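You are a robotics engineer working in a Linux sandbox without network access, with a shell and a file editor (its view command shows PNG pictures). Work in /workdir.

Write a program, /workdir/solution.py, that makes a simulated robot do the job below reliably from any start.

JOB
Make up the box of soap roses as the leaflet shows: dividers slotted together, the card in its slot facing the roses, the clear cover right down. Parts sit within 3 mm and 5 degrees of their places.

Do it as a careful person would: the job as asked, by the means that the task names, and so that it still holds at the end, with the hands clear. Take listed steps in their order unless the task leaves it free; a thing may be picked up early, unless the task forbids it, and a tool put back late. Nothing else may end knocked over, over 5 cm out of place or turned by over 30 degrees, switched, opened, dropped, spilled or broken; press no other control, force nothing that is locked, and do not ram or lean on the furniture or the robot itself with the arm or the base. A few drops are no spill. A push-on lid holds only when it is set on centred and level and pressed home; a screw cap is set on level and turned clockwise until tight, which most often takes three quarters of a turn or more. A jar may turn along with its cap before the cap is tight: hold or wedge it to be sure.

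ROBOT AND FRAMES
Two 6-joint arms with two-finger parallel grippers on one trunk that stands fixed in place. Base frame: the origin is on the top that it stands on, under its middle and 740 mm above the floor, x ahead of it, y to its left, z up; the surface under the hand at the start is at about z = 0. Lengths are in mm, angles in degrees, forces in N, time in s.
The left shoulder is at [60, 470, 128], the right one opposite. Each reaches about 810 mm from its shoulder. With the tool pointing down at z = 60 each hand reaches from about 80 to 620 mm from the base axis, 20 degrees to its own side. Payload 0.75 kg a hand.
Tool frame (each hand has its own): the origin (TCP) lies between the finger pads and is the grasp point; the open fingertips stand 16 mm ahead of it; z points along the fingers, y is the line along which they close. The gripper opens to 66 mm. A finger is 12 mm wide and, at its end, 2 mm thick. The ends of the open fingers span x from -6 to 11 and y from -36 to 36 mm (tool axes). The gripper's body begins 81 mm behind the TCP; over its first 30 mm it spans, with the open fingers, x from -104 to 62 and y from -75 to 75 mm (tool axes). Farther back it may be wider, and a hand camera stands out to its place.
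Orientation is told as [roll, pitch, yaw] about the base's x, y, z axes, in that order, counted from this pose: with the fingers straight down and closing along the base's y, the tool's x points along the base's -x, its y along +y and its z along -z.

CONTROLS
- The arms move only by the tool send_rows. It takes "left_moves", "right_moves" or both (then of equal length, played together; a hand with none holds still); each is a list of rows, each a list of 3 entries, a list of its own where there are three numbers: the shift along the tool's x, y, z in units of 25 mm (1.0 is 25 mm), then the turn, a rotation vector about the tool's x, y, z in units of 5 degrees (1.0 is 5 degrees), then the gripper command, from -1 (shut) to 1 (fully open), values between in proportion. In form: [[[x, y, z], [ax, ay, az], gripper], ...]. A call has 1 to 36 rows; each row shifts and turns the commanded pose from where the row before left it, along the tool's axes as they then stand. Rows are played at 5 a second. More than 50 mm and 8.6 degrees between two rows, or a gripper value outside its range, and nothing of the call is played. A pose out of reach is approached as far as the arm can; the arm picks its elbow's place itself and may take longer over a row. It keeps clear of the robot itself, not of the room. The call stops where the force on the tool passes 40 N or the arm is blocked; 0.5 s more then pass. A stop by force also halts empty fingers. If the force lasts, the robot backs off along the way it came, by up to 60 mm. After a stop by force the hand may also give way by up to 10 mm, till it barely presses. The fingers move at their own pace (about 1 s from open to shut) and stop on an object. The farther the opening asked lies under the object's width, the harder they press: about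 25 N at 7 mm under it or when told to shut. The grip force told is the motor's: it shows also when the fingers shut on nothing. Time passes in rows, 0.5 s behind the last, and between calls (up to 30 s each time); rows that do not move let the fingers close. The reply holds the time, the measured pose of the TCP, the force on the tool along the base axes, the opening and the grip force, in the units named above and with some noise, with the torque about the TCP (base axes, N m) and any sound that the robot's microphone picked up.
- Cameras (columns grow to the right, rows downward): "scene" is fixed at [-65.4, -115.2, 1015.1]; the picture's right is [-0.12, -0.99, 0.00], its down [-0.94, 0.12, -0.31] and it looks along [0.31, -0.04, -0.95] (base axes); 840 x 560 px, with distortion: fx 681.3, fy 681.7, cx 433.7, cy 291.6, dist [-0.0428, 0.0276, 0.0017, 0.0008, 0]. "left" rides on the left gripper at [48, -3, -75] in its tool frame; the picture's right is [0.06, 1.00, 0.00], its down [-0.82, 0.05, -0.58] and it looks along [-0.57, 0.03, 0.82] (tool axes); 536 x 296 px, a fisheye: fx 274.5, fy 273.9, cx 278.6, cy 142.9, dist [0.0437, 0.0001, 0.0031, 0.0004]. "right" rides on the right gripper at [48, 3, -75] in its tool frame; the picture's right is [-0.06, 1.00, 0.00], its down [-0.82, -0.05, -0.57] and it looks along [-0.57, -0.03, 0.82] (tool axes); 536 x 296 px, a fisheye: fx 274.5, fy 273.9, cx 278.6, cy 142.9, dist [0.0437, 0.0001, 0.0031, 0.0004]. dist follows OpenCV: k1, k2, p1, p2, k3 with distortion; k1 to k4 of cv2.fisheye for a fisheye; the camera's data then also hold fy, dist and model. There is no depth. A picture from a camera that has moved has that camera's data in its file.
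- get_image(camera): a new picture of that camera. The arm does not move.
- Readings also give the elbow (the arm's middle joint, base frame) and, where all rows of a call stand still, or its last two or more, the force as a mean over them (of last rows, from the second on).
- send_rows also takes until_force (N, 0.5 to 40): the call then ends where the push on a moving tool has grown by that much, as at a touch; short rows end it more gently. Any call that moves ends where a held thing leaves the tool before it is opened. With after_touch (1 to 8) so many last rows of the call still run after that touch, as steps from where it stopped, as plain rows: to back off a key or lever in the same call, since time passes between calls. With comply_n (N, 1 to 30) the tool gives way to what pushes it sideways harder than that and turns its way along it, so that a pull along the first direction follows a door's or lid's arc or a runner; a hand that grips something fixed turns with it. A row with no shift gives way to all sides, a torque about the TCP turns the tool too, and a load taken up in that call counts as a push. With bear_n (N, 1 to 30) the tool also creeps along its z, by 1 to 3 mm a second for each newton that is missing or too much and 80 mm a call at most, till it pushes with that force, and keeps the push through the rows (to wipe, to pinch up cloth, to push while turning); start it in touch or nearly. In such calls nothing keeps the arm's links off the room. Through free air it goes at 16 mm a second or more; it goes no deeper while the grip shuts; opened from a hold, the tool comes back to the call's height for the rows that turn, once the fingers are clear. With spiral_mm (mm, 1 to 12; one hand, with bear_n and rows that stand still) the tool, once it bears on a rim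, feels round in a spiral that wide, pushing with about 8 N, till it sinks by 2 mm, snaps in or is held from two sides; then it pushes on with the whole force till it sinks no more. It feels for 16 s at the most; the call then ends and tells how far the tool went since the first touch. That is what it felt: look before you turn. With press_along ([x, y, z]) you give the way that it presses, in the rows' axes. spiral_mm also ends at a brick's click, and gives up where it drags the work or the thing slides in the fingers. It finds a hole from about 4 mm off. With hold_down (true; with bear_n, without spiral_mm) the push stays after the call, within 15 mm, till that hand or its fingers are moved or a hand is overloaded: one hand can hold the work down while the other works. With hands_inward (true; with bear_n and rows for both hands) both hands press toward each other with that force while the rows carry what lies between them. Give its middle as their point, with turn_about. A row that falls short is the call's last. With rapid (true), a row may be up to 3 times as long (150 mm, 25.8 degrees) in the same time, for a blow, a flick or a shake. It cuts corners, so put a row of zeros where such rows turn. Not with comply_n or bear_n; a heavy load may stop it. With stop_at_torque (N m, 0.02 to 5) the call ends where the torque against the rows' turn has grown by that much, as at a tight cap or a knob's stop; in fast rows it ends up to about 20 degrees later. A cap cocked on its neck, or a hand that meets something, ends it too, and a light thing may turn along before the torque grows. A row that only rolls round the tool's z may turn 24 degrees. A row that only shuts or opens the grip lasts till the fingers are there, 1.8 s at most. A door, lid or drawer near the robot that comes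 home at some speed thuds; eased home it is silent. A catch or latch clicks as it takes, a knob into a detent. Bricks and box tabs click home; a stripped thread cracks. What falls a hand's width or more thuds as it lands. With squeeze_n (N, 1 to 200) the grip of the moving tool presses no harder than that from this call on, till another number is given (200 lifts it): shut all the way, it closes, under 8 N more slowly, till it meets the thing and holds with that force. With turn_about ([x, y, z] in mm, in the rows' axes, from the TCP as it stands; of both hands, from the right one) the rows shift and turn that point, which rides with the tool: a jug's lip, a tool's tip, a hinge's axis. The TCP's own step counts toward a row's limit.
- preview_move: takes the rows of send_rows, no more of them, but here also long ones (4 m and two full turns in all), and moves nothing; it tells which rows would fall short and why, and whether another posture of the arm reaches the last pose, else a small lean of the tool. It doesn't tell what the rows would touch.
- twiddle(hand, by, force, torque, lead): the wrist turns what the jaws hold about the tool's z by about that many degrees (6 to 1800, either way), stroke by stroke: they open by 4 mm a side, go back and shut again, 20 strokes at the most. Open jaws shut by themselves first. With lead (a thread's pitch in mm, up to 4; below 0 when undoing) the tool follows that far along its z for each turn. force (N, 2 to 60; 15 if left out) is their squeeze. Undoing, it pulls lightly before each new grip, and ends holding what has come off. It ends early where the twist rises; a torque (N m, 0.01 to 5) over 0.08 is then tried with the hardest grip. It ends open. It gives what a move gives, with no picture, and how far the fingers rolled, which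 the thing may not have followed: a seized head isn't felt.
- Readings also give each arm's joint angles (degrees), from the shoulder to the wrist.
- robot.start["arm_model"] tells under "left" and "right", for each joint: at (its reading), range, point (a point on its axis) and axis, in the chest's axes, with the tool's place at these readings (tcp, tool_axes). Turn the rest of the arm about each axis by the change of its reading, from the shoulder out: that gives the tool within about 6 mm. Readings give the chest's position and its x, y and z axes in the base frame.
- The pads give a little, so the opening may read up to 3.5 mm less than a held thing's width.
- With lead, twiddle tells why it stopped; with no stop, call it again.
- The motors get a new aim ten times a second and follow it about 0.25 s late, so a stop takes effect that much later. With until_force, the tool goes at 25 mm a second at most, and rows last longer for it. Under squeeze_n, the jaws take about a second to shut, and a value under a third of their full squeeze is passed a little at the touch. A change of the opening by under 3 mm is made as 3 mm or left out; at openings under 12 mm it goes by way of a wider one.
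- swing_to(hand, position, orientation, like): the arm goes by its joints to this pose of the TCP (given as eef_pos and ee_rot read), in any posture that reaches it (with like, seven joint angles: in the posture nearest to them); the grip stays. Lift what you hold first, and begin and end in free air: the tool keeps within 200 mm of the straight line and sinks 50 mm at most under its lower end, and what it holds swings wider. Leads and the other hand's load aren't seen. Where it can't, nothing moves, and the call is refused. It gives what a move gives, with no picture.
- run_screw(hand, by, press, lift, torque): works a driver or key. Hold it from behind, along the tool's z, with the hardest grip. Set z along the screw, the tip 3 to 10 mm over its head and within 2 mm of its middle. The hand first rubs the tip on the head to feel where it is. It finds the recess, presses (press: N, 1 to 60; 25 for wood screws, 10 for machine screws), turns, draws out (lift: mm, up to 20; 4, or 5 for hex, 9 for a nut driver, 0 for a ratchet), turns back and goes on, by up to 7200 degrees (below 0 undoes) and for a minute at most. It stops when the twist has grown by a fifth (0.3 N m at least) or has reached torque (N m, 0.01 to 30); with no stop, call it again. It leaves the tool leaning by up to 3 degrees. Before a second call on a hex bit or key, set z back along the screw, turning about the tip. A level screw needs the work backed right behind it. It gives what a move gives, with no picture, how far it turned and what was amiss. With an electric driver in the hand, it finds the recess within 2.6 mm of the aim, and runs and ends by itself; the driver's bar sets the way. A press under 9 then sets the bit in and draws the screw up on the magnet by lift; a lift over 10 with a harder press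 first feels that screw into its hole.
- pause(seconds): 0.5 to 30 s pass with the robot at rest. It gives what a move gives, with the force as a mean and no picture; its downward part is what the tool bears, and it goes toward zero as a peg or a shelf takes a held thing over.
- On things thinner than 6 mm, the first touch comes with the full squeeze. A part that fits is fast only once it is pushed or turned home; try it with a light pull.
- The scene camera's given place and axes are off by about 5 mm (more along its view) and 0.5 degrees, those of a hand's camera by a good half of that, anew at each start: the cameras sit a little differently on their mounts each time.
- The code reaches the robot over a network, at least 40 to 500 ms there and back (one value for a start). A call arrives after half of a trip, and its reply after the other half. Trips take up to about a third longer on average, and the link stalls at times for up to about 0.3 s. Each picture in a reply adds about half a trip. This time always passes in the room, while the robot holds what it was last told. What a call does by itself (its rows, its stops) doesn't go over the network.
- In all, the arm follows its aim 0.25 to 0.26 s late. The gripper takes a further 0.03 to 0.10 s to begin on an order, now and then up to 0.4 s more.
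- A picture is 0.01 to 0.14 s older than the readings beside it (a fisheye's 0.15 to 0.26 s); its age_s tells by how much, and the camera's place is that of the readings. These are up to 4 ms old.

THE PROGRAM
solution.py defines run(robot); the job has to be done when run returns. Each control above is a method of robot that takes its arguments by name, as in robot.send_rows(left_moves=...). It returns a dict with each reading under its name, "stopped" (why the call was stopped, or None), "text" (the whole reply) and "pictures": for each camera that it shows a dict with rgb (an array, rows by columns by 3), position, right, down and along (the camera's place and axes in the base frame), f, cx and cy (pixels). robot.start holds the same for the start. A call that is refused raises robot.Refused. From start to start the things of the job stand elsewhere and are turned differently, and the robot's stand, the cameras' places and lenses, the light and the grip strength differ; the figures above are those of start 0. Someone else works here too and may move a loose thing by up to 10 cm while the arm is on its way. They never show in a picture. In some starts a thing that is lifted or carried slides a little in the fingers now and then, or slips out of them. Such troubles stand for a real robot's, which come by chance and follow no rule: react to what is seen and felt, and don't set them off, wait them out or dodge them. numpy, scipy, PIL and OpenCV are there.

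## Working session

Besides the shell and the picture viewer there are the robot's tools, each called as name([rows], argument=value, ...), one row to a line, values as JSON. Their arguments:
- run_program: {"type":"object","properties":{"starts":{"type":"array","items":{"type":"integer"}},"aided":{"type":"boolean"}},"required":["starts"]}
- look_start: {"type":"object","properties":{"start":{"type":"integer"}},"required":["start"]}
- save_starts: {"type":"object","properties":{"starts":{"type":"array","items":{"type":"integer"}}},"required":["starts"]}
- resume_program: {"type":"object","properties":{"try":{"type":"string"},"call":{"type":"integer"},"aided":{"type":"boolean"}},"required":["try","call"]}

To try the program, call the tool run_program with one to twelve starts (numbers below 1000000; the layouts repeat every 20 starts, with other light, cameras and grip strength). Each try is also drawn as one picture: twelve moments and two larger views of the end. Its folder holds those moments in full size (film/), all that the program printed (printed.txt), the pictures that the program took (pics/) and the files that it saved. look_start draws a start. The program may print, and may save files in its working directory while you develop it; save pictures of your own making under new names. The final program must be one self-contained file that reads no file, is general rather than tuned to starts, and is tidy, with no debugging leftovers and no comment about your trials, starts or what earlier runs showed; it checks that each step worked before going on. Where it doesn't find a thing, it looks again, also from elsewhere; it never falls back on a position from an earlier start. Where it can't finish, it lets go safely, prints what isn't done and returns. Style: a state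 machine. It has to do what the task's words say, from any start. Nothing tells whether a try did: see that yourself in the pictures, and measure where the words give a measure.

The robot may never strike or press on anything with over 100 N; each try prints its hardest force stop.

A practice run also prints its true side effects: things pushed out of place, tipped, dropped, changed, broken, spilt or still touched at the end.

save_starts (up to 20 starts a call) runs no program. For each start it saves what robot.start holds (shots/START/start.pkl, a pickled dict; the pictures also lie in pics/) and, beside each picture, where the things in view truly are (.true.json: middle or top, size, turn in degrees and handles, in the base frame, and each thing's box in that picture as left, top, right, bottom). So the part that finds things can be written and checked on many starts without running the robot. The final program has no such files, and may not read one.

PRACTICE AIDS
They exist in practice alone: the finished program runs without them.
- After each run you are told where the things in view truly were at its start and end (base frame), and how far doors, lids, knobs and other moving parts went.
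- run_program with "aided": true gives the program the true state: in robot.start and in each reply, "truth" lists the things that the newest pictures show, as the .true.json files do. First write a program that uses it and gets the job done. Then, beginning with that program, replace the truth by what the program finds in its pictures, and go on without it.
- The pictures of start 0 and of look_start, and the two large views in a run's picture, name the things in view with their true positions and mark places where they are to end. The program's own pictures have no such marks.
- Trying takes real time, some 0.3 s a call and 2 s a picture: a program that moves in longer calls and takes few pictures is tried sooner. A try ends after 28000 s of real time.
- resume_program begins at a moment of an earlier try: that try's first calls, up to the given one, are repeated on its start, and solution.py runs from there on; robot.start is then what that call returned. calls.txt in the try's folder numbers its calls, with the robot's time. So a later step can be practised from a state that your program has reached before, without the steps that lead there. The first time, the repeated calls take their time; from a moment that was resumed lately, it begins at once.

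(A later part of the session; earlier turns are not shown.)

```bash
cd /workdir && wc -l src/*.py && cat src/g_bench.py
```

```text
  200 src/a_geometry.py
  256 src/b_models.py
  131 src/c_vision.py
  295 src/d_world.py
  115 src/e_search.py
  115 src/f_arm.py
  141 src/g_bench.py
  234 src/h_lookout.py
  134 src/i_plan.py
  407 src/j_job.py
 2028 total


# ---------------------------------------------------------------- moving about the bench

PARKED = {"left": tool_pose((210, 340, 250), -20), "right": tool_pose((240, -430, 260), 20)}
SIGHT = 28.0        # the angle from the tool's axis at which the camera sees most between the fingers
ALL_ROUND = np.arange(0, 360, 30)
MARGIN = 22.0       # the gap to be kept round a travelling hand


class Bench:
    """Moves one arm at a time, clear of all that is known to stand on the bench."""

    def __init__(self, robot):
        self.world = World({hand: Chain(robot.start, hand) for hand in HANDS})
        self.arms = {hand: Arm(robot, self.world, hand) for hand in HANDS}
        self.parked = set()
        self.unknown = TALLEST      # below this height there may be things that the filter does not hold
        self.board = pose((425, 0, BOARD_TOP), (0, 0, -90))     # a safe guess till it has been seen
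        self.clips = []             # the poses and shapes of the plates that stood in the board's clips
        self.unrest = 0.0           # after a trouble, other views and grips than the handiest get their turn
        self.dice = np.random.default_rng(0)

    def before_leaflet(self, points):
        """How far the points are from where the leaflet may lean back behind the board."""
        return LEAFLET_FOOT + LEAFLET_SLOPE * points[:, 2] - apply(inverse(self.board), points)[:, 1]

    def on_board(self, points):
        """How far the points are inside the board's edge."""
        local = apply(inverse(self.board), points)[..., :2]
        return np.minimum(local - BOARD_LOW, BOARD_HIGH - local).min(-1)

    def held(self, hand):
        return next((name for name, holder in self.world.holders.items() if holder == hand), None)

    def open_if_empty(self, arm):
        """Has an empty hand open as it next moves, so that its camera sees between the fingers."""
        if not self.held(arm.hand):
            arm.jaws = FULL_OPENING

    def gauge(self, arm, skip=(), load=True):
        """A function that gives the least gap round the hand for a pose of the tool and an opening."""
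        world, held = self.world, self.held(arm.hand)
        solids = [(inverse(world.pose(name)), SHAPES[name]) for name in world.anchors
                  if name not in skip and name != held]
        solids += [(inverse(world.tool(hand)), HAND_SHAPE) for hand in HANDS if hand not in (arm.hand, *skip)]
        carried = apply(world.grip(held), SHAPES[held].underside()) if held and load else np.empty((0, 3))

        def gap(T, opening):
            points = apply(T, np.r_[hand_points(opening), carried])
            x, y, z = points.T
            gaps = [z - self.unknown, self.before_leaflet(points), np.hypot(x, y) - np.where(z < 90, 55, 32)]
            gaps += [shape.distance(apply(U, points)) for U, shape in solids if norm(apply(U, T[:3, 3])) < 380]
            return min(g.min() for g in gaps)
        return gap

    @staticmethod
    def strain(arm, T):
        """How awkward a pose is for the arm; infinite if it cannot hold it."""
        q = arm.posture(T)
        if q is None:
            return np.inf
        return (np.maximum(0, [(55 - q[2]) / 14, (35 - q[4]) / 12, (abs(q[5]) - 145) / 12]) ** 2).sum()

    def take_turn(self, hand):
        """Parks the other arm, and gives the arm that is to move."""
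        self.park(OTHER[hand])
        return self.arms[hand]

    def park(self, hand):
        if hand not in self.parked:
            self.travel(self.arms[hand], PARKED[hand], least=0)
            self.parked.add(hand)

    @staticmethod
    def above(arm, T, height, limit):
        """T brought up to the height and back to the limit in x, and in towards the shoulder if need be."""
        U = pose((min(0, limit - T[0, 3]), 0, max(0, height - T[2, 3]))) @ T
        inward = unit(arm.chain.shoulder[:2] - U[:2, 3])
        poses = (pose((*inward * back, 0)) @ U for back in range(0, 81, 10))
        return next((V for V in poses if arm.posture(V) is not None), None)

    def route(self, arm, T, least):
        """The lowest way up, across and down that leaves a margin all round, or else the least gap."""
        here, gap, opening = arm.tool, self.gauge(arm), max(arm.opening, arm.jaws)
        if norm(T[:2, 3] - here[:2, 3]) < 12 and norm(difference(T, here)[3:]) < 6:
            return [T]
        routes = []
        for height, limit in itertools.product(range(90, 271, 30), (500, 370)):
            way = [self.above(arm, U, height, x) for U, x in ((here, 500), (here, limit), (T, limit), (T, 500))]
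            if any(U is None for U in way):
                continue
            steps = [arm.posture(way[0])]
            for U in way[1:]:
                steps += arm.path(steps[-1], U, FAST)
            room = min(gap(self.world.tool(arm.hand, q=q), opening) for q in steps)
            if room > MARGIN:
                return way + [T]
            routes.append((room, way + [T]))
        room, way = max(routes, key=lambda route: route[0], default=(-1, None))
        if room < least:
            raise OutOfReach(f"the {arm.hand} hand has no free way to {np.rint(T[:3, 3])}")
        return way

    def travel(self, arm, T, least=5):
        way = self.route(arm, T, least)
        self.parked.discard(arm.hand)
        stopped = arm.move(*[U for U, V in zip(way, way[1:]) if norm(difference(U, V)) > 1], T)
        if stopped:
            raise Trouble(f"the {arm.hand} arm stopped on its way: {stopped}")

    def veiled(self, point, eye):
        """Whether the cover, where it waits on the table, stands in the line of sight to a point beside it."""
        if "cover" not in self.world.anchors or self.world.holders["cover"]:
            return False
        gaps = SHAPES["cover"].distance(apply(inverse(self.world.pose("cover")), np.linspace(point, eye, 20)))
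        return gaps[0] > 0 > gaps.min()

    def view_poses(self, arm, point, distance, slant, yaws, margin):
        """Poses from which the camera sees the point at about that slant from the vertical, the handiest first."""
        gap, options = self.gauge(arm), []
        for farther in (0, 50, 110):
            sight = arm.chain.mount[:3, 3] + (distance + farther) * apply(turn(y=-SIGHT), (0, 0, 1))
            for yaw, extra in itertools.product(yaws, range(-12 * (slant > 30), max(25, 60 - slant), 12)):
                T = tool_pose(point, yaw, slant + extra - SIGHT) @ pose(-sight)
                swing = abs(wrap(heading(T) - heading(arm.tool)))
                cost = self.strain(arm, T) + abs(extra) / 8 + farther / 25 + swing / 120
                cost += 1.5 * self.veiled(point, apply(T, arm.chain.mount[:3, 3]))
                options.append((cost + self.unrest * self.dice.uniform(-1, 1), T))
            options.sort(key=lambda option: option[0])
            while options and options[0][0] < (np.inf if farther > 100 else 2 + farther / 25):
                _, T = options.pop(0)
                if gap(T, FULL_OPENING) > margin:
                    yield T

    def aim_camera(self, arm, point, distance, slant, yaws, margin=MARGIN):
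        self.open_if_empty(arm)
        for T in itertools.islice(self.view_poses(arm, point, distance, slant, yaws, margin), 10):
            with contextlib.suppress(OutOfReach):
                return self.travel(arm, T, least=8)
        raise OutOfReach(f"the {arm.hand} camera cannot get a view of {np.rint(point)}")
```

```bash
cd /workdir && cat src/i_plan.py && cat /tmp/t.py
```

```text
# ---------------------------------------------------------------- choosing hands and grips

def pinch(along, height, lean):
    """The tool's pose on a part, with the fingertips at that place."""
    return tool_pose((along, 0, height), 0, lean) @ pose(-FINGER_TIP)


def plate_grips(height, offsets, facings=(0,)):
    """Grips on a plate's top edge; those towards its ends keep higher, over the clips in which it stands."""
    return [(abs(along) / 35 + (along > 0) * 0.5 + (lean / 25) ** 2,
             turn(z=facing) @ pinch(along, height + (abs(along) > 20) * (1.5 + lean / 20), lean))
            for along, lean, facing in itertools.product(offsets, (0, 10, 20, 30), facings)]


def middle_grips(height):
    return [((lean / 16) ** 2, pinch(0, height, lean)) for lean in (0, 12, 24)]


@dataclass
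class Handling:
    grips: list         # (cost, the tool's pose on the part)
    spins: tuple        # the turns that leave the part looking the same
    width: float        # between the pads
    approach: float     # the opening before it is gripped
    release: float      # the opening that lets it go
    entry: float        # how high above its seat it first meets the box
    squeeze: float = 200

    def holds(self, opening):
        """Whether shut jaws with this opening have the part between them."""
        return 0.7 * self.width - 0.9 < opening < 1.2 * self.width + 3


ROSE = Handling(middle_grips(22), tuple(range(0, 360, 15)), 46, 58, 52, 28, 5)
HANDLING = {
    "long divider": Handling(plate_grips(15.5, (0, -15, -46)), (0, 180), 2, 22, 12, 25.5),
    "short divider": Handling(plate_grips(15.5, (-17, -28, -40, 17)), (0, 180), 2, 22, 12, 28),
    "card": Handling(plate_grips(43, (0,), (0, 180)), (0,), 1, 22, 10, 25.5),
    "pink rose": ROSE,
    "purple rose": ROSE,
    "cover": Handling(middle_grips(COVER_TOP + 3), (0, 180), 14, 40, 30, 26),
}
HOVER = 40.0
DETOUR = 3.5    # the cost of passing a part from one hand to the other


@dataclass
class Task:
    name: str
    seat: np.ndarray
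    hand: str
    grip: np.ndarray
    direct: bool                # else it is passed to the other hand
    end: np.ndarray = None      # the seat, turned the way in which the part goes in


class Planner(Lookout):
    """Works out which hand takes which part to which seat, and with what grip."""

    def stance(self, arm, gap, T, handling, grip, opening):
        """The handiest way to hold a part that stands at T: its cost, and the spin that it takes."""
        options = []
        for spin in handling.spins if norm((T[:3, 3] - arm.chain.shoulder)[:2]) < 760 else ():
            tool = T @ turn(z=spin) @ grip
            cost = self.strain(arm, raised(tool, HOVER))
            if cost < np.inf and (room := gap(tool, opening)) > 0.5:
                options.append((cost + max(0, 7 - room) ** 2 / 7, turn(z=spin)))
        return min(options, key=lambda option: option[0], default=(np.inf, None))

    def costs(self, hand, T, handling, opening, skip):
        arm = self.arms[hand]
        gap = self.gauge(arm, [*skip, *HANDS], load=False)
        return np.array([self.stance(arm, gap, T, handling, grip, opening)[0] for _, grip in handling.grips])

    def standing(self, name):
        """A part's pose as it is to be gripped: a plate that leans in its clips counts as upright."""
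        T = self.world.pose(name)
        if name == "cover":
            return T
        return pose(apply(T, (0, 0, 4)) - (0, 0, 4), (0, 0, heading(T)))

    def approach(self, name):
        """The opening with which the hand comes to a part; there is less room in the tray."""
        handling = HANDLING[KIND[name]]
        return handling.release if self.world.holders[name] == "tray" else handling.approach

    def plan(self, names, seats):
        """The first task of the best pairing of like parts with seats."""
        handling, tray = HANDLING[KIND[names[0]]], self.world.pose("tray")
        own = np.array([cost + self.unrest * self.dice.random() for cost, _ in handling.grips])
        picks = {(hand, name): own + self.costs(hand, self.standing(name), handling, self.approach(name), [name])
                 for hand in HANDS for name in names}
        places = {(hand, i): self.costs(hand, tray @ seat, handling, handling.release, names)
                  for hand in HANDS for i, seat in enumerate(seats)}

        def best(name, i):
            options = []
            for hand, direct in itertools.product(HANDS, (True, False)):
                rest = places[hand, i] if direct else (own + places[OTHER[hand], i]).min() + DETOUR
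                total = picks[hand, name] + rest
                if direct or handling is ROSE:
                    options.append((total.min(), Task(name, seats[i], hand, handling.grips[total.argmin()][1], direct)))
            return min(options, key=lambda option: option[0])

        pairings = ([best(name, i) for i, name in enumerate(order)] for order in itertools.permutations(names))
        pairing = min(pairings, key=lambda tasks: sum(min(cost, 30) for cost, _ in tasks))
        cost, task = min(pairing, key=lambda option: option[0])
        say("plan", cost, task.name, task.seat[:2, 3], task.hand, twist(task.grip @ pose(FINGER_TIP) @ DOWN), task.direct)  #D
        if cost == np.inf:
            raise OutOfReach(f"no hand can bring the {task.name} to its seat")
        return task

    def free_places(self, name):
        """Points of the board, and the room that there is round each for a part."""
        grid = apply(self.board, lattice(np.arange(-300, 301, 10), np.arange(-220, 11, 10), [8]))
        solids = [(self.world.pose(other), SHAPES[other]) for other in self.world.anchors if other != name]
        room = np.min([shape.distance(apply(inverse(T), grid)) for T, shape in solids + self.clips], 0)
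        return grid - (0, 0, 8), room

    def relay_place(self, task):
        """A free place on the board at which both hands can hold a rose."""
        arm = self.arms[task.hand]
        grid, room = self.free_places(task.name)
        reach = np.max([norm((grid - self.arms[hand].chain.shoulder)[:, :2]) for hand in HANDS], 0)
        penalty = np.maximum(0, reach - 530) + 3 * np.maximum(0, 50 - room) + 1e3 * (room < 33)
        gap = self.gauge(arm, load=False)
        for point in grid[np.argsort(penalty)[:min(20, (penalty < 1e3).sum())]]:
            T = pose(point)
            cost, spin = self.stance(arm, gap, T, ROSE, task.grip, ROSE.approach)
            if cost + self.costs(OTHER[task.hand], T, ROSE, ROSE.approach, [task.name]).min() < 6:
                return T @ spin
        raise OutOfReach("there is no free place to pass a rose on")
import sys;sys.path.insert(0,'/workdir/dev')
from t27 import *
j=job_at('024_start108',446);arm=j.arms['left'];name='purple rose 3';w=j.world
print(twist(arm.tool@DOWN),arm.joints,w.holders[name])
seat=STEPS['purple rose'][1][2];grip=ROSE.grips
for c,g in grip:
  gap=j.gauge(arm,load=False)
  for spin in ROSE.spins:
    tool=w.pose('tray')@seat@turn(z=spin)@g;s=j.strain(arm,raised(tool,HOVER));r=gap(tool,52)
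    if r>0.5 and s<np.inf:print(round(c,1),spin,round(s,2),round(r,1),round(heading(tool@DOWN)),arm.posture(raised(tool,HOVER)).round(),[round(j.gauge(arm)(raised(tool,h),46),1) for h in (50,80,110,140)])
```

```bash
cd /workdir && cat src/j_job.py
```

```text
# ---------------------------------------------------------------- the job

TOLERANCE = 3.0
MOST_TROUBLES = 7       # with one part
MOST_CORRECTIONS = 3
NUDGE = STANDING * 1.0  # how far the tray may be pushed as a part goes in


def slack(name):
    """How a part may shift and turn in the fingers."""
    if is_rose(name):
        return np.r_[0.6, 0.6, 3, 0, 0, 0]
    if name == "card":
        return np.r_[2, 0.2, 2, 0.2, 3, 0.4]
    return np.r_[2, 0.5, 2, 0.8, 3, 0.8] if name == "cover" else np.r_[2, 0.5, 2, 1.5, 3, 0.6]


def play(name):
    """How a part may shift and turn as it is let go."""
    if is_rose(name):
        return np.r_[2, 2, 0.1, 0, 0, 0]
    if name == "card":
        return np.r_[1.5, 1, 0.1, 2, 0.1, 0.7]
    return np.r_[1, 1, 2, 1, 1, 0.7] if name == "cover" else np.r_[1, 1, 2, 2, 1.5, 0.7]


def ends(name):
    """The points by which a plate's or the cover's place is judged."""
    return lattice((-SHAPES[name].length / 2, SHAPES[name].length / 2), [0], [29 * (name == "card")])


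class Job(Planner):
    """The state machine: each state is a method that returns the next state."""

    def __init__(self, robot):
        super().__init__(robot)
        self.refused = robot.Refused
        self.seats = {}         # the parts that are in, with their seats
        self.task = None
        self.watchers = []      # the arms whose cameras look at the seat
        self.tray_lost = True
        self.last_seen = []     # where the missing parts last were
        self.troubles, self.corrections = collections.Counter(), collections.Counter()
        self.flaws = set()      # the parts that could not be brought near enough to their seats
        self.reviews_left = 0   # tries at measuring the roses since the last one went in
        self.trouble = None

    def run(self):
        state = self.get_ready
        while state:
            say("==", state.__name__)  #D
            try:
                state = state()
            except (Trouble, self.refused) as trouble:
                self.trouble = trouble
                say("!!", trouble)  #D
                state = self.recover

    @property
    def handling(self):
        return HANDLING[KIND[self.task.name]]

    @property
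    def waiting(self):
        return [name for name in KIND if name not in self.seats]

    # ------------------------------------------------------------ states

    def get_ready(self):
        """Measures the cameras of the hands for which that has not been done."""
        for hand, arm in self.arms.items():
            if self.world.sigma(hand)[12:15].max() > 1:
                self.measure_mount(arm)
        return self.search

    def search(self):
        """Finds the tray and whatever part is missing."""
        self.unknown = TALLEST
        if self.tray_lost:
            self.find_tray()
            self.tray_lost = False
        if any(self.held(hand) for hand in HANDS):
            self.unknown = BOARD_TOP + 10
            return self.carry if self.task.direct else self.relay
        if self.missing():
            self.survey(self.last_seen)
        if not self.clips:
            self.inspect("right", "long divider")
            T = self.standing("long divider")
            self.board = T @ turn(z=180 * (T[0, 1] < 0))
            self.clips = [(self.world.pose(name), SHAPES[name]) for name in KIND
                          if not is_rose(name) and name != "cover"]
        self.last_seen, self.unknown = [], BOARD_TOP + 10
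        return self.choose

    def choose(self):
        """Settles on the next part, its seat, the hand and the grip."""
        if not self.waiting:
            return self.finish
        if self.waiting == ["cover"] and self.reviews_left:
            return self.review
        kind = KIND[self.waiting[0]]
        names = [name for name in self.waiting if KIND[name] == kind]
        seats = [seat for seat in STEPS[kind][1] if not any(seat is taken for taken in self.seats.values())]
        for name in names:
            if self.world.holders[name] == "tray":
                place = self.world.grip(name)[:2, 3]
                names, seats = [name], [min(seats, key=lambda seat: norm(seat[:2, 3] - place))]
                break
        self.unrest = min(3, max(self.troubles[name] for name in names))
        self.task = self.plan(names, seats)
        return self.pick

    def pick(self):
        """Grips the part and lifts it."""
        world, task, handling, name = self.world, self.task, self.handling, self.task.name
        arm = self.take_turn(task.hand)
        self.inspect(task.hand, name)
        opening = self.approach(name)
        _, spin = self.stance(arm, self.gauge(arm, [name]), self.standing(name), handling, task.grip, opening)
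        if spin is None:
            raise Trouble(f"the {name} cannot be gripped as planned")

        def target(height):
            return raised(self.standing(name) @ spin @ task.grip, height)

        arm.jaws = opening
        self.travel(arm, target(HOVER))
        if self.confirm([arm.picture()], name, STANDING * 0.5) is False:
            raise Lost(name)
        report("before grip", world, name)  #D
        arm.move(target(20), speed=GENTLE)
        arm.settle(target(20), within=1.0)
        self.lower(arm, target, (9, 0), free=True)
        arm.settle(target(0), within=1.5, tries=3)
        say("at grip", arm.miss(target(0)))  #D
        arm.set_jaws(0, squeeze_n=handling.squeeze)
        say("shut", arm.opening, arm.miss(target(0)))  #D
        if not handling.holds(arm.opening):
            self.withdraw(arm, opening)
            raise Lost(name)
        off = twist(task.grip @ inverse(arm.tool) @ self.standing(name) @ spin)
        world.put(name, inverse(task.grip) @ pose6(off * (1, 0, 1, 0, 1, 0)), slack(name) * 0.4, task.hand)
        world.fixtures.discard(name)
        self.lift(arm, 25)
        self.confirm([arm.picture()], name)
        report("lifted", world, name)  #D
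        return self.carry if task.direct else self.relay

    def relay(self):
        """Sets a rose down where the other hand can take it."""
        task = self.task
        arm = self.take_turn(task.hand)
        T = self.relay_place(task)
        say("relay at", T[:3, 3])  #D
        self.set_down(arm, T)
        return self.choose

    def carry(self):
        """Brings the part over its seat, and has the other camera watch."""
        task, handling, name = self.task, self.handling, self.task.name
        arm = self.take_turn(task.hand)
        _, spin = self.stance(arm, self.gauge(arm, load=False), self.world.pose("tray") @ task.seat, handling,
                              task.grip, handling.release)
        if spin is None:
            raise OutOfReach(f"the {name} cannot be brought to its seat")
        task.end = task.seat @ spin
        if name == "cover":     # it has to pass behind the card's top edge
            self.travel(arm, self.over_seat(80, back=3))
        else:
            self.travel(arm, self.over_seat(handling.entry + 22))
        self.watchers = [arm] if is_rose(name) else [*self.watch(arm), arm]
        self.sight(slack(name))
        return self.line_up

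    def line_up(self):
        """Lines the part up just over the mouth of its seat."""
        name, arm = self.task.name, self.arms[self.task.hand]
        foot, entry = self.world.grip(name)[:3, 3], self.handling.entry
        arm.move(self.over_seat(entry + 9), speed=GENTLE)
        arm.settle(self.over_seat(entry + 9), foot, 1.0, 3)
        self.sight(slack(name) * 0.3)
        self.lower(arm, self.over_seat, [entry + 3], free=True)
        arm.settle(self.over_seat(entry + 3), foot)
        return self.set_in if is_rose(name) else self.slide_in

    def set_in(self):
        """Stands a rose in the middle of its cell."""
        name, arm = self.task.name, self.arms[self.task.hand]
        foot = self.world.grip(name)[:3, 3]
        self.lower(arm, self.over_seat, (22, 13, 5), free=True)
        arm.settle(self.over_seat(4), foot, 0.6, 4)
        for height in (0, -2.5):
            self.lower(arm, self.over_seat, [height])
            if arm.miss(self.over_seat(0), foot)[2] < 2:
                break
        place = apply(inverse(self.world.pose("tray")), self.world.pose(name)[:3, 3])
        report("release", self.world, name)  #D
        self.world.put(name, pose((*place[:2], FLOOR)), play(name) * 0.3, "tray")
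        self.withdraw(arm, self.handling.release)
        return self.check

    def slide_in(self):
        """Lowers a part along its guides, and lets go when it is seen to be down; the card drops home."""
        name, arm = self.task.name, self.arms[self.task.hand]
        foot, heights = self.world.grip(name)[:3, 3], np.linspace(self.handling.entry - 2, -1, 6)
        self.lower(arm, self.over_seat, heights[:3])
        grip = self.world.grip(name)
        self.sight(slack(name) * 0.5, NUDGE, self.watchers[:1])
        slip = apply(inverse(grip) @ self.world.grip(name), ends(name)) - ends(name)
        say("slip", slip[:, 2])  #D
        wedging = "divider" in name and slip[:, 2].max() > 2.6
        if wedging or self.misfit(name, raised(self.task.end, heights[2])) > 7.5:
            raise Trouble(f"the {name} has caught on an edge")
        self.lower(arm, self.over_seat, heights[3:5])
        for depth in (0,) if name == "card" else (1, 3.5, 6):
            self.lower(arm, self.over_seat, [-depth])
            if not 0.7 < arm.miss(self.over_seat(0), foot)[2] < 5:
                break
        self.sight(slack(name) * 0.5, NUDGE)
        if self.misfit(name, self.task.end) > 5:
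            raise Trouble(f"the {name} does not go right down")
        T = self.task.end if name == "card" else inverse(self.world.pose("tray")) @ self.world.pose(name)
        self.world.put(name, T, play(name), "tray")
        self.withdraw(arm, self.handling.release)
        return self.check

    def check(self):
        """Measures how the part sits now that it is free; the card has to be seen face on for that."""
        task, name = self.task, self.task.name
        self.arms[task.hand].set_jaws(FULL_OPENING)
        try:
            self.sight(play(name) * (0.5 if is_rose(name) else 1), NUDGE)
            sure = name != "card"
        except Lost:
            sure = False
        if not sure:
            self.inspect(task.hand, name)
        if self.sits(name, task.end, 2.6 if is_rose(name) else 3.2):
            self.seats[name] = task.seat
            if "divider" in name:
                self.world.fixtures.add(name)
        self.reviews_left = 2 * is_rose(name)
        return self.choose

    def review(self):
        """Measures all the roses once more before the cover goes on."""
        self.reviews_left -= 1
        centre = self.spot("tray")
        pictures = [look(nearer_hand(centre), centre, 240, 0) for look in (self.view, self.second_view)]
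        self.track(pictures, "tray", NUDGE)
        for name in filter(is_rose, KIND):
            if self.confirm(pictures, name, play(name) * 0.4) is False:
                raise Lost(name)
            report("review", self.world, name)  #D
            if not self.sits(name, self.seats[name], 1.8 + 0.3 * self.corrections[name]):
                del self.seats[name]
        self.reviews_left = 0
        return self.choose

    def recover(self):
        """Backs off after a trouble, and notes what has to be looked for."""
        name = self.task.name if self.task else None
        self.troubles[name] += 1
        self.unrest = min(3, self.troubles[name])
        lost = [self.trouble.name] if isinstance(self.trouble, Lost) else []
        arm = self.arms[self.task.hand] if self.task else None
        if arm and self.held(arm.hand):
            lost = [other for other in lost if other != name] if self.handling.holds(arm.opening) else [name]
        for other in lost:
            if other == "tray":
                self.tray_lost = True
            else:
                self.last_seen.append(self.spot(other) * (1, 1, 0))
                self.world.forget(other)
                self.seats.pop(other, None)
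        if arm and arm.tool[2, 3] < 150:
            with contextlib.suppress(Trouble, self.refused):
                self.lift(arm, 30)
        return self.get_ready if self.troubles[name] < MOST_TROUBLES else self.finish

    def finish(self):
        """Puts down what is still in a hand, takes the hands away, and tells what is not done."""
        for hand, arm in self.arms.items():
            with contextlib.suppress(Trouble, self.refused):
                if self.held(hand):
                    self.put_aside(self.take_turn(hand))
        for hand in HANDS:
            with contextlib.suppress(Trouble, self.refused):
                self.park(hand)
        for name in self.flaws:
            print(f"Not done: the {name} does not sit exactly in its place.")
        if self.waiting:
            print(f"Not done: {', '.join(self.waiting)} ({self.trouble}).")
        elif not self.flaws:
            print("The box is made up.")

    # ------------------------------------------------------------ measuring

    def inspect(self, hand, name):
        """Measures a part from close by, and again from other sides while that leaves a doubt."""
        seated, tried, thing, there = self.world.holders[name] == "tray", [], name, None
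        while there is None and len(tried) < 3:
            picture = self.close_up(hand, name, self.world.pose(name), tried)
            tried.append(heading(self.arms[hand].tool @ DOWN))
            thing, there = "tray", not seated or self.confirm([picture], "tray", NUDGE)
            if there:
                thing, there = name, self.confirm([picture], name, play(name) if seated else STANDING * 2)
        if not there:
            raise Lost(thing)

    def track(self, pictures, name, shift):
        if not self.confirm(pictures, name, shift):
            raise Lost(name)

    def sight(self, shift, tray_shift=NUDGE * 0.3, arms=None):
        """Measures the tray and the task's part afresh."""
        pictures = [arm.picture() for arm in arms or self.watchers]
        self.track(pictures, "tray", tray_shift)
        self.track(pictures, self.task.name, shift)
        report("sight", self.world, self.task.name)  #D

    def watch(self, arm):
        """Brings the other hand's camera to where it sees the part go in, if there is such a place."""
        watcher, T = self.arms[OTHER[arm.hand]], self.world.pose("tray") @ self.task.seat
        point = apply(T, middle(self.task.name) + (0, 0, 15))
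        way = point - watcher.chain.shoulder
        yaws = np.degrees(np.arctan2(way[1], way[0])) + np.arange(-70, 71, 10)
        across = np.abs(wrap(yaws - heading(T), 180))
        for least, most in [(30, 66)] * (self.task.name == "cover") + [(30, 90), (15, 90)]:
            with contextlib.suppress(OutOfReach):
                self.aim_camera(watcher, point, 300, 60, yaws[(across > least) & (across <= most)], 15)
                return [watcher]
        return []

    def misfit(self, name, seat):
        """How far a part's ends are from a seat in the tray; the ways in which it is not guided count most."""
        T = inverse(self.world.pose("tray")) @ self.world.pose(name)
        if is_rose(name):
            return norm((T - seat)[:2, 3])
        held = self.world.holders[name] in HANDS    # a card that is held may have gone down beside its pocket
        weights = {"cover": (0.4, 0.4, 1), "card": (1.8, 1.5 if held else 0.9, 1)}.get(name, 1)
        return norm((apply(T, ends(name)) - apply(seat, ends(name))) * weights).max()

    def sits(self, name, seat, limit):
        """Whether a part is to stay as it is: it is within the limit of its seat, or cannot be taken up again."""
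        misfit = self.misfit(name, seat)
        say("misfit", name, misfit)  #D
        self.flaws.discard(name)
        if misfit > limit and self.corrections[name] < MOST_CORRECTIONS:
            with contextlib.suppress(OutOfReach):
                self.plan([name], [seat])
                self.corrections[name] += 1
                return False
        if misfit > max(limit, TOLERANCE):
            self.flaws.add(name)
        return True

    # ------------------------------------------------------------ moving a part

    def over_seat(self, height, back=0):
        """The tool's pose that holds the task's part so high above its seat."""
        T = self.world.pose("tray") @ pose((0, back, height)) @ self.task.end
        return T @ inverse(self.world.grip(self.task.name))

    @staticmethod
    def lower(arm, target, heights, free=False):
        for height in heights:
            stopped = arm.move(target(height), speed=SLOW, free=free)
            say("down", height, arm.miss(target(height))[:3].round(1))  #D
            if stopped or arm.miss(target(height))[2] > 10:
                raise Trouble(f"the {arm.hand} hand is held up on its way down")

    def lift(self, arm, height, speed=SLOW):
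        T = self.above(arm, arm.tool, arm.tool[2, 3] + height, np.inf)
        if T is None or arm.move(T, speed=speed, free=speed > SLOW):
            raise Trouble(f"the {arm.hand} hand did not come up freely")

    def withdraw(self, arm, opening):
        arm.set_jaws(opening)
        self.lift(arm, 12)
        self.lift(arm, 35, GENTLE)

    def set_down(self, arm, T):
        name = self.held(arm.hand)
        down = T @ inverse(self.world.grip(name))
        self.travel(arm, raised(down, 25))
        self.lower(arm, lambda height: raised(down, height), (12, 4, -2))
        self.world.put(name, T, doubt(name))
        self.withdraw(arm, HANDLING[KIND[name]].approach)

    def put_aside(self, arm):
        """Sets what the hand holds on the roomiest part of the board that it reaches."""
        name = self.held(arm.hand)
        grid, room = self.free_places(name)
        gap = self.gauge(arm, load=False)
        for point in grid[np.argsort(-room)[:400:8]]:
            _, spin = self.stance(arm, gap, pose(point), self.handling, self.task.grip, self.handling.approach)
            if spin is not None:
                return self.set_down(arm, pose(point) @ spin)
        raise OutOfReach(f"there is no place to put the {name} down")


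def run(robot):
    Job(robot).run()
```

```bash
cd /workdir && cat src/f_arm.py && cat src/h_lookout.py
```

```text
# ---------------------------------------------------------------- moving an arm

DEAD_BAND = np.array([0.2, 0.6, 0.35, 0.15, 0.15, 0.25])
FAST, GENTLE, SLOW = 36.0, 12.0, 3.0     # mm a row at the most


class Arm:
    """Takes the true tool along given poses, making up for the joints' offsets and friction."""

    def __init__(self, robot, world, hand):
        self.robot, self.world, self.hand = robot, world, hand
        self.chain = world.chains[hand]
        self.aim = read_pose(robot.start, hand)
        self.way, self.lag, self.band = np.zeros(6), np.zeros(6), DEAD_BAND
        self.jaws = FULL_OPENING
        self.note(robot.start)

    def note(self, reply):
        """Takes in a reply's readings; an arm at rest creeps, so those of the other one too."""
        for hand in HANDS:
            self.world.read(hand, read_pose(reply, hand), np.array(reply[hand + "_joint angles"])[Chain.JOINTS])
        self.opening = reply[self.hand + "_gripper_width"]

    @property
    def joints(self):
        return self.world.joints[self.hand]

    @property
    def tool(self):
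        return self.world.tool(self.hand)

    def posture(self, T):
        """The readings for the true pose T, if the arm holds it with room to spare; else None."""
        q = self.world.readings_for(self.hand, T)
        if q is None or (q < self.chain.limits[:, 0] + 7).any() or (q > self.chain.limits[:, 1] - 7).any():
            return None
        return q if q[2] > 24 and q[4] > 12 and abs(q[3]) < 80 else None

    def path(self, q, T, speed):
        """Readings along the way from q to the true pose T: straight, and turning as the joints do."""
        end = self.posture(T)
        if end is None:
            raise OutOfReach(f"the {self.hand} hand cannot reach {np.rint(T[:3, 3])}")
        a, b = (self.chain.forward(k)[:3, 3] for k in (q, end))
        turning = np.abs(end - q)[3:].sum() + abs(end[0] - q[0])
        count = int(np.ceil(1.3 * max(norm(b - a) / speed, turning / min(7.0, speed / 2.5)) + 0.01))
        way = []
        for step in np.arange(1, count + 1) / count:
            share = step - 0.3 * np.sin(2 * np.pi * step) / (2 * np.pi)
            mixed = q + share * (end - q)
            U = self.chain.forward(mixed)
            U[:3, 3] = a + share * (b - a)
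            straight = self.chain.solve(U, mixed)
            way.append(mixed if straight is None else straight)
        return way

    def move(self, *poses, speed=FAST, rest=1, free=True, **options):
        """Moves through the poses; returns why the robot stopped on the way, or None."""
        way = [self.joints]
        for T in poses:
            way += self.path(way[-1], T, speed)
        aims = []
        for before, q in zip(way, way[1:]):
            self.way = np.clip(self.way + (q - before) / 0.12, -1, 1)
            aims.append(self.chain.forward(q + self.way * self.band + self.lag))
        stopped = self.play(aims + aims[-1:] * rest, **options)
        if free and not stopped:
            short = np.clip(way[-1] - self.joints, -2, 2)
            self.lag += 0.5 * np.abs(self.way) * short
            self.band = np.clip(self.band + 0.2 * self.way * short, 0.5 * DEAD_BAND, 2 * DEAD_BAND)
        return stopped

    def miss(self, T, point=FINGER_TIP):
        """How far a point of the tool is from where the pose T would have it, and the turn."""
        return np.r_[apply(self.tool, point) - apply(T, point), difference(self.tool, T)[3:]]

    def settle(self, T, point=FINGER_TIP, within=0.7, tries=6):
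        """Nudges the arm against its friction till a point of the tool stands where T would have it."""
        for _ in range(tries):
            miss = self.miss(T, point)
            if norm(miss[:2]) < within and abs(miss[2]) < 2 and norm(miss[3:]) < 0.7:
                break
            self.move(T, speed=SLOW)

    def play(self, aims, **options):
        rows = []
        for aim in aims:
            gap = difference(aim, self.aim)
            count = int(max(norm(gap[:3]) / 48, norm(gap[3:]) / 8.3)) + 1
            for left in range(count, 0, -1):
                step = between(self.aim, aim, 1 / left)
                shift, spin = np.split(twist(inverse(self.aim) @ step), 2)
                rows.append([(shift / 25).tolist(), (spin / 5).tolist(), 2 * self.jaws / FULL_OPENING - 1])
                self.aim = step
        for first in range(0, len(rows), 36):
            reply = self.robot.send_rows(**{self.hand + "_moves": rows[first:first + 36]}, **options)
            self.note(reply)
            if reply["stopped"]:
                self.aim = self.chain.forward(self.joints + self.lag)
                self.way = np.zeros(6)
                return reply["stopped"]
        return None

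    def set_jaws(self, opening, rows=2, **options):
        self.jaws = float(np.clip(opening, 0, FULL_OPENING))
        return self.play([self.aim] * rows, **options)

    def picture(self):
        data = self.robot.get_image(camera=self.hand)["pictures"][self.hand]
        self.world.read(self.hand, camera_pose(data) @ inverse(self.chain.mount), self.joints)
        picture = Picture(data, self.hand, self.joints, self.opening)
        self.world.register(picture)
        return picture


# ---------------------------------------------------------------- finding and measuring the things

SURVEY = [("right", tool_pose((230, -160, 240), 0, -15)), ("right", tool_pose((250, -340, 250), 0, -15)),
          ("right", tool_pose((300, -290, 260), -90, -15)), ("right", tool_pose((300, -130, 230), 70)),
          ("left", tool_pose((230, 130, 240), 0, -15)), ("left", tool_pose((330, 290, 240), -80, -10)),
          ("left", tool_pose((240, 0, 230), -20, -5)), ("left", tool_pose((230, 260, 250), 0, -15)),
          ("right", tool_pose((230, -460, 260), 0, -15)), ("right", tool_pose((300, -400, 250), 110, -15))]
LEAST_RATING = {"cover": 0.45, "card": 0.75}


def is_rose(name):
    return isinstance(SHAPES[name], Rose)


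def doubt(name):
    """How far a part may be from where a search puts it: plates lean, the cover may tilt."""
    if is_rose(name):
        return np.r_[5, 5, 0.3, 0, 0, 0]
    return np.r_[5, 5, 3, 2.5, 2.5, 3] if name == "cover" else np.r_[5, 5, 0.2, 2.5, 0.1, 3]


def middle(name):
    return np.array([0, 0, {"tray": FLOOR, "cover": 55, "card": 30}.get(name, 20)])


def nearer_hand(point):
    return "left" if point[1] > 0 else "right"


class Lookout(Bench):
    """Searches for things with the hand cameras and keeps their poses up to date."""

    def __init__(self, robot):
        super().__init__(robot)
        self.calibrated = set()

    def spot(self, name):
        return apply(self.world.pose(name), middle(name))

    def measure_mount(self, arm):
        """Finds how a camera sits on its hand, with the fingers lit from three sides; ends with the arm parked."""
        pictures = [arm.picture()]
        for T in (between(arm.tool, PARKED[arm.hand], 0.5) @ turn(z=70), PARKED[arm.hand]):
            self.travel(arm, T, least=0)
            pictures.append(arm.picture())
        self.parked.add(arm.hand)
        self.world.find_mount(pictures)
        say("mount", arm.hand, self.world.x[self.world.slots[arm.hand][12:18]])  #D

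    def shoot(self, arm):
        picture = arm.picture()
        if self.world.sigma(arm.hand)[12:15].max() > 0.08 and arm.opening > FULL_OPENING - 2:
            self.world.fit(picture, None, 6)
        return picture

    def overview(self, hand, T):
        arm = self.take_turn(hand)
        self.open_if_empty(arm)
        self.travel(arm, T)
        return self.shoot(arm)

    def view(self, hand, point, distance, slant, yaws=ALL_ROUND):
        arm = self.take_turn(hand)
        self.aim_camera(arm, point, distance, slant, yaws)
        return self.shoot(arm)

    def second_view(self, hand, point, distance, slant):
        """A view from another side than the one that the hand has now."""
        yaw = heading(self.arms[hand].tool @ DOWN)
        for turns in ((-110, -80, -50, 50, 80, 110), (-30, -15, 15, 30)):
            with contextlib.suppress(OutOfReach):
                return self.view(hand, point, distance, slant, yaw + np.array(turns))
        return self.view(hand, point, distance, slant)

    def confirm(self, pictures, name, slack=None, guess=None):
        """Fits a thing, which may have shifted by the slack or more, to pictures; tells whether it is there."""
        for scale in (0,) if slack is None else (1, 4):
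            twin, fits = self.world.clone(), []
            if scale:
                twin.loosen(name, slack * scale)
            for picture in pictures:
                twin.loosen(picture.hand, np.full(6, 0.25 * (scale > 1)))
                fits.append(twin.fit(picture, name, 16 + 2 * scale, guess))
                say("", show=(twin, picture, [name]))  #D
            there = sum(fits, Fit()).there
            if name == "tray" and any(fit.there is False for fit in fits):
                there = False
            say("confirm", name, there, sum(fits, Fit()), *[f"x{scale}"] * (scale > 1))  #D
            if there:
                self.world.adopt(twin)
                break
        for picture in pictures:
            self.world.register(picture)
        return there

    def tray_in(self, picture, near, half):
        self.world.register(picture)
        rating, guess = search_tray(picture, near, half, empty=not self.world.fixtures)
        say("tray search", rating, twist(guess)[[0, 1, 5]])  #D
        if "tray" in self.world.anchors and abs(wrap(heading(guess) - heading(self.world.pose("tray")))) > 90:
            guess = guess @ turn(z=180)
        return guess if rating > 0.6 else None

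    def measure_tray(self, hand, near):
        """Looks for the tray round a place and tells its front from its back; says whether that worked."""
        first = self.view(hand, near, 320, 8)
        guess = self.tray_in(first, near, 210)
        if guess is None:
            return False
        second = self.second_view(hand, guess[:3, 3], 270, 12)
        twin = self.world.clone()
        guesses = [guess] if twin.fixtures else [guess, guess @ turn(z=180)]
        best, *others = twin.choose([first, second], "tray", guesses, STANDING * 40)
        say("tray", best, "|", others, twist(twin.pose("tray"))[[0, 1, 5]], show=(twin, second, ["tray"]))  #D
        if not best.there or any(best.merit < other.merit + 0.05 for other in others):
            return False
        self.world.adopt(twin)
        self.calibrated.add(hand)
        return True

    def find_tray(self):
        """Searches for the tray with the free hands: where it last was, and then all over the bench."""
        hands = [hand for hand in HANDS if not self.held(hand)]
        if "tray" in self.world.anchors:
            near = self.spot("tray")
            for hand in sorted(hands, key=lambda hand: hand != nearer_hand(near)):
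                with contextlib.suppress(OutOfReach):
                    if self.measure_tray(hand, near):
                        return
        for hand, T in SURVEY:
            guess = self.tray_in(self.overview(hand, T), (300, -130), 300) if hand in hands else None
            with contextlib.suppress(OutOfReach):
                if guess is not None and self.measure_tray(hand, guess[:3, 3]):
                    return
        raise Lost("tray")

    def calibrate(self, hand):
        """Has the arm's errors measured against the tray before the arm is first relied on."""
        for slant in (10, 25):
            if hand in self.calibrated:
                return
            picture = self.view(hand, self.spot("tray"), 320, slant)
            guess = self.tray_in(picture, self.spot("tray"), 180)
            if guess is None or norm(guess[:2, 3] - self.spot("tray")[:2]) > 45:
                continue
            if self.confirm([picture], "tray", guess=guess):
                if self.confirm([self.second_view(hand, self.spot("tray"), 270, 20)], "tray", STANDING * 0.1):
                    self.calibrated.add(hand)
        if hand not in self.calibrated:
            raise Lost("tray")

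    def missing(self):
        return [name for name in KIND if name not in self.world.anchors]

    def note_found(self, name, T):
        """Puts a part on what is under it: the tray, the board or the table."""
        local = inverse(self.world.pose("tray")) @ T
        if (np.abs(local[:2, 3]) < (INNER, POCKET + 5)).all():
            self.world.put(name, raised(local, FLOOR), doubt(name), "tray")
        else:
            beside = is_rose(name) and bool(self.clips) and self.on_board(T[:3, 3]) < 0
            self.world.put(name, raised(T, -BOARD_TOP * beside), doubt(name))

    def recognise(self, pictures):
        """Puts the missing parts where these pictures show them; returns the weak matches."""
        world, hints = self.world, []
        for picture in pictures:
            world.register(picture)

        def vacant(places):
            points = np.c_[places, np.full(len(places), BOARD_TOP + 20)]
            free = (places[:, 0] > 70) & (self.before_leaflet(points) > -30) & (np.abs(places[:, 1]) < 700)
            for other in world.anchors:
                if SHAPES[other].colour in (STEPS[kind][0].colour, "red"):
                    free &= SHAPES[other].distance(apply(inverse(world.pose(other)), points)) > 15
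            return free

        for kind in sorted(STEPS, key=lambda kind: kind != "cover"):
            names = [name for name in self.missing() if KIND[name] == kind]
            for name, (rating, T) in zip(names, PATTERNS[kind].search(pictures, vacant, len(names)) if names else []):
                say("search", name, rating, twist(T)[[0, 1, 5]], off_truth(name, T))  #D
                if rating > LEAST_RATING.get(kind, 0.7):
                    self.note_found(name, T)
                elif rating > 0.15:
                    hints.append((name, rating, T))
        return hints

    def close_up(self, hand, name, T, tried=()):
        """A picture of a part at T from the side on which it shows best, but not along the yaws tried."""
        distance, slant = (190, 10) if is_rose(name) else (320 if name == "cover" else 230, 35)
        front = heading(T) + np.r_[45:136:22.5]
        sides = [front] * (name == "card") + [np.r_[front, front + 180]] * (not is_rose(name))
        for yaws in sides + [ALL_ROUND]:
            fresh = [yaw for yaw in yaws if all(abs(wrap(yaw - other)) > 35 for other in tried)]
            with contextlib.suppress(OutOfReach):
                return self.view(hand, apply(T, middle(name)), distance, slant, fresh)
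        raise OutOfReach(f"the {hand} camera cannot get a view of the {name}")

    def follow_up(self, name, T):
        """Takes a closer look at a weak match; one that stays weak counts if the part's outline fits it."""
        picture = self.close_up(nearer_hand(T[:3, 3]), name, T)
        for other, rating, U in self.recognise([picture]):
            if other == name and rating > 0.5:
                self.note_found(name, U)
                if not self.confirm([picture], name, STANDING * 2):
                    self.world.forget(name)
        return picture

    def look_round(self, places):
        """Pictures of the places given and then of the whole bench, each with whether enough has been seen."""
        for place in places:
            with contextlib.suppress(OutOfReach):
                yield self.view(nearer_hand(place), place, 330, 10), False
                yield self.second_view(nearer_hand(place), place, 300, 25), True
        for count, (hand, T) in enumerate(SURVEY, 1):
            self.calibrate(hand)
            yield self.overview(hand, T), count >= 6

    def survey(self, places=()):
        """Looks till all parts are found, and takes a closer look where one might be."""
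        pictures, visited = [], []
        for picture, enough in self.look_round(places):
            pictures.append(picture)
            self.confirm([picture], "tray", STANDING * 0.1)
            for name, _, T in self.recognise(pictures) if enough else ():
                if name in self.missing() and all(norm(T[:3, 3] - other) > 30 for other in visited):
                    visited.append(T[:3, 3])
                    with contextlib.suppress(OutOfReach):
                        pictures.append(self.follow_up(name, T))
            if not self.missing():
                return
        raise Trouble("not found: " + ", ".join(self.missing()))
```

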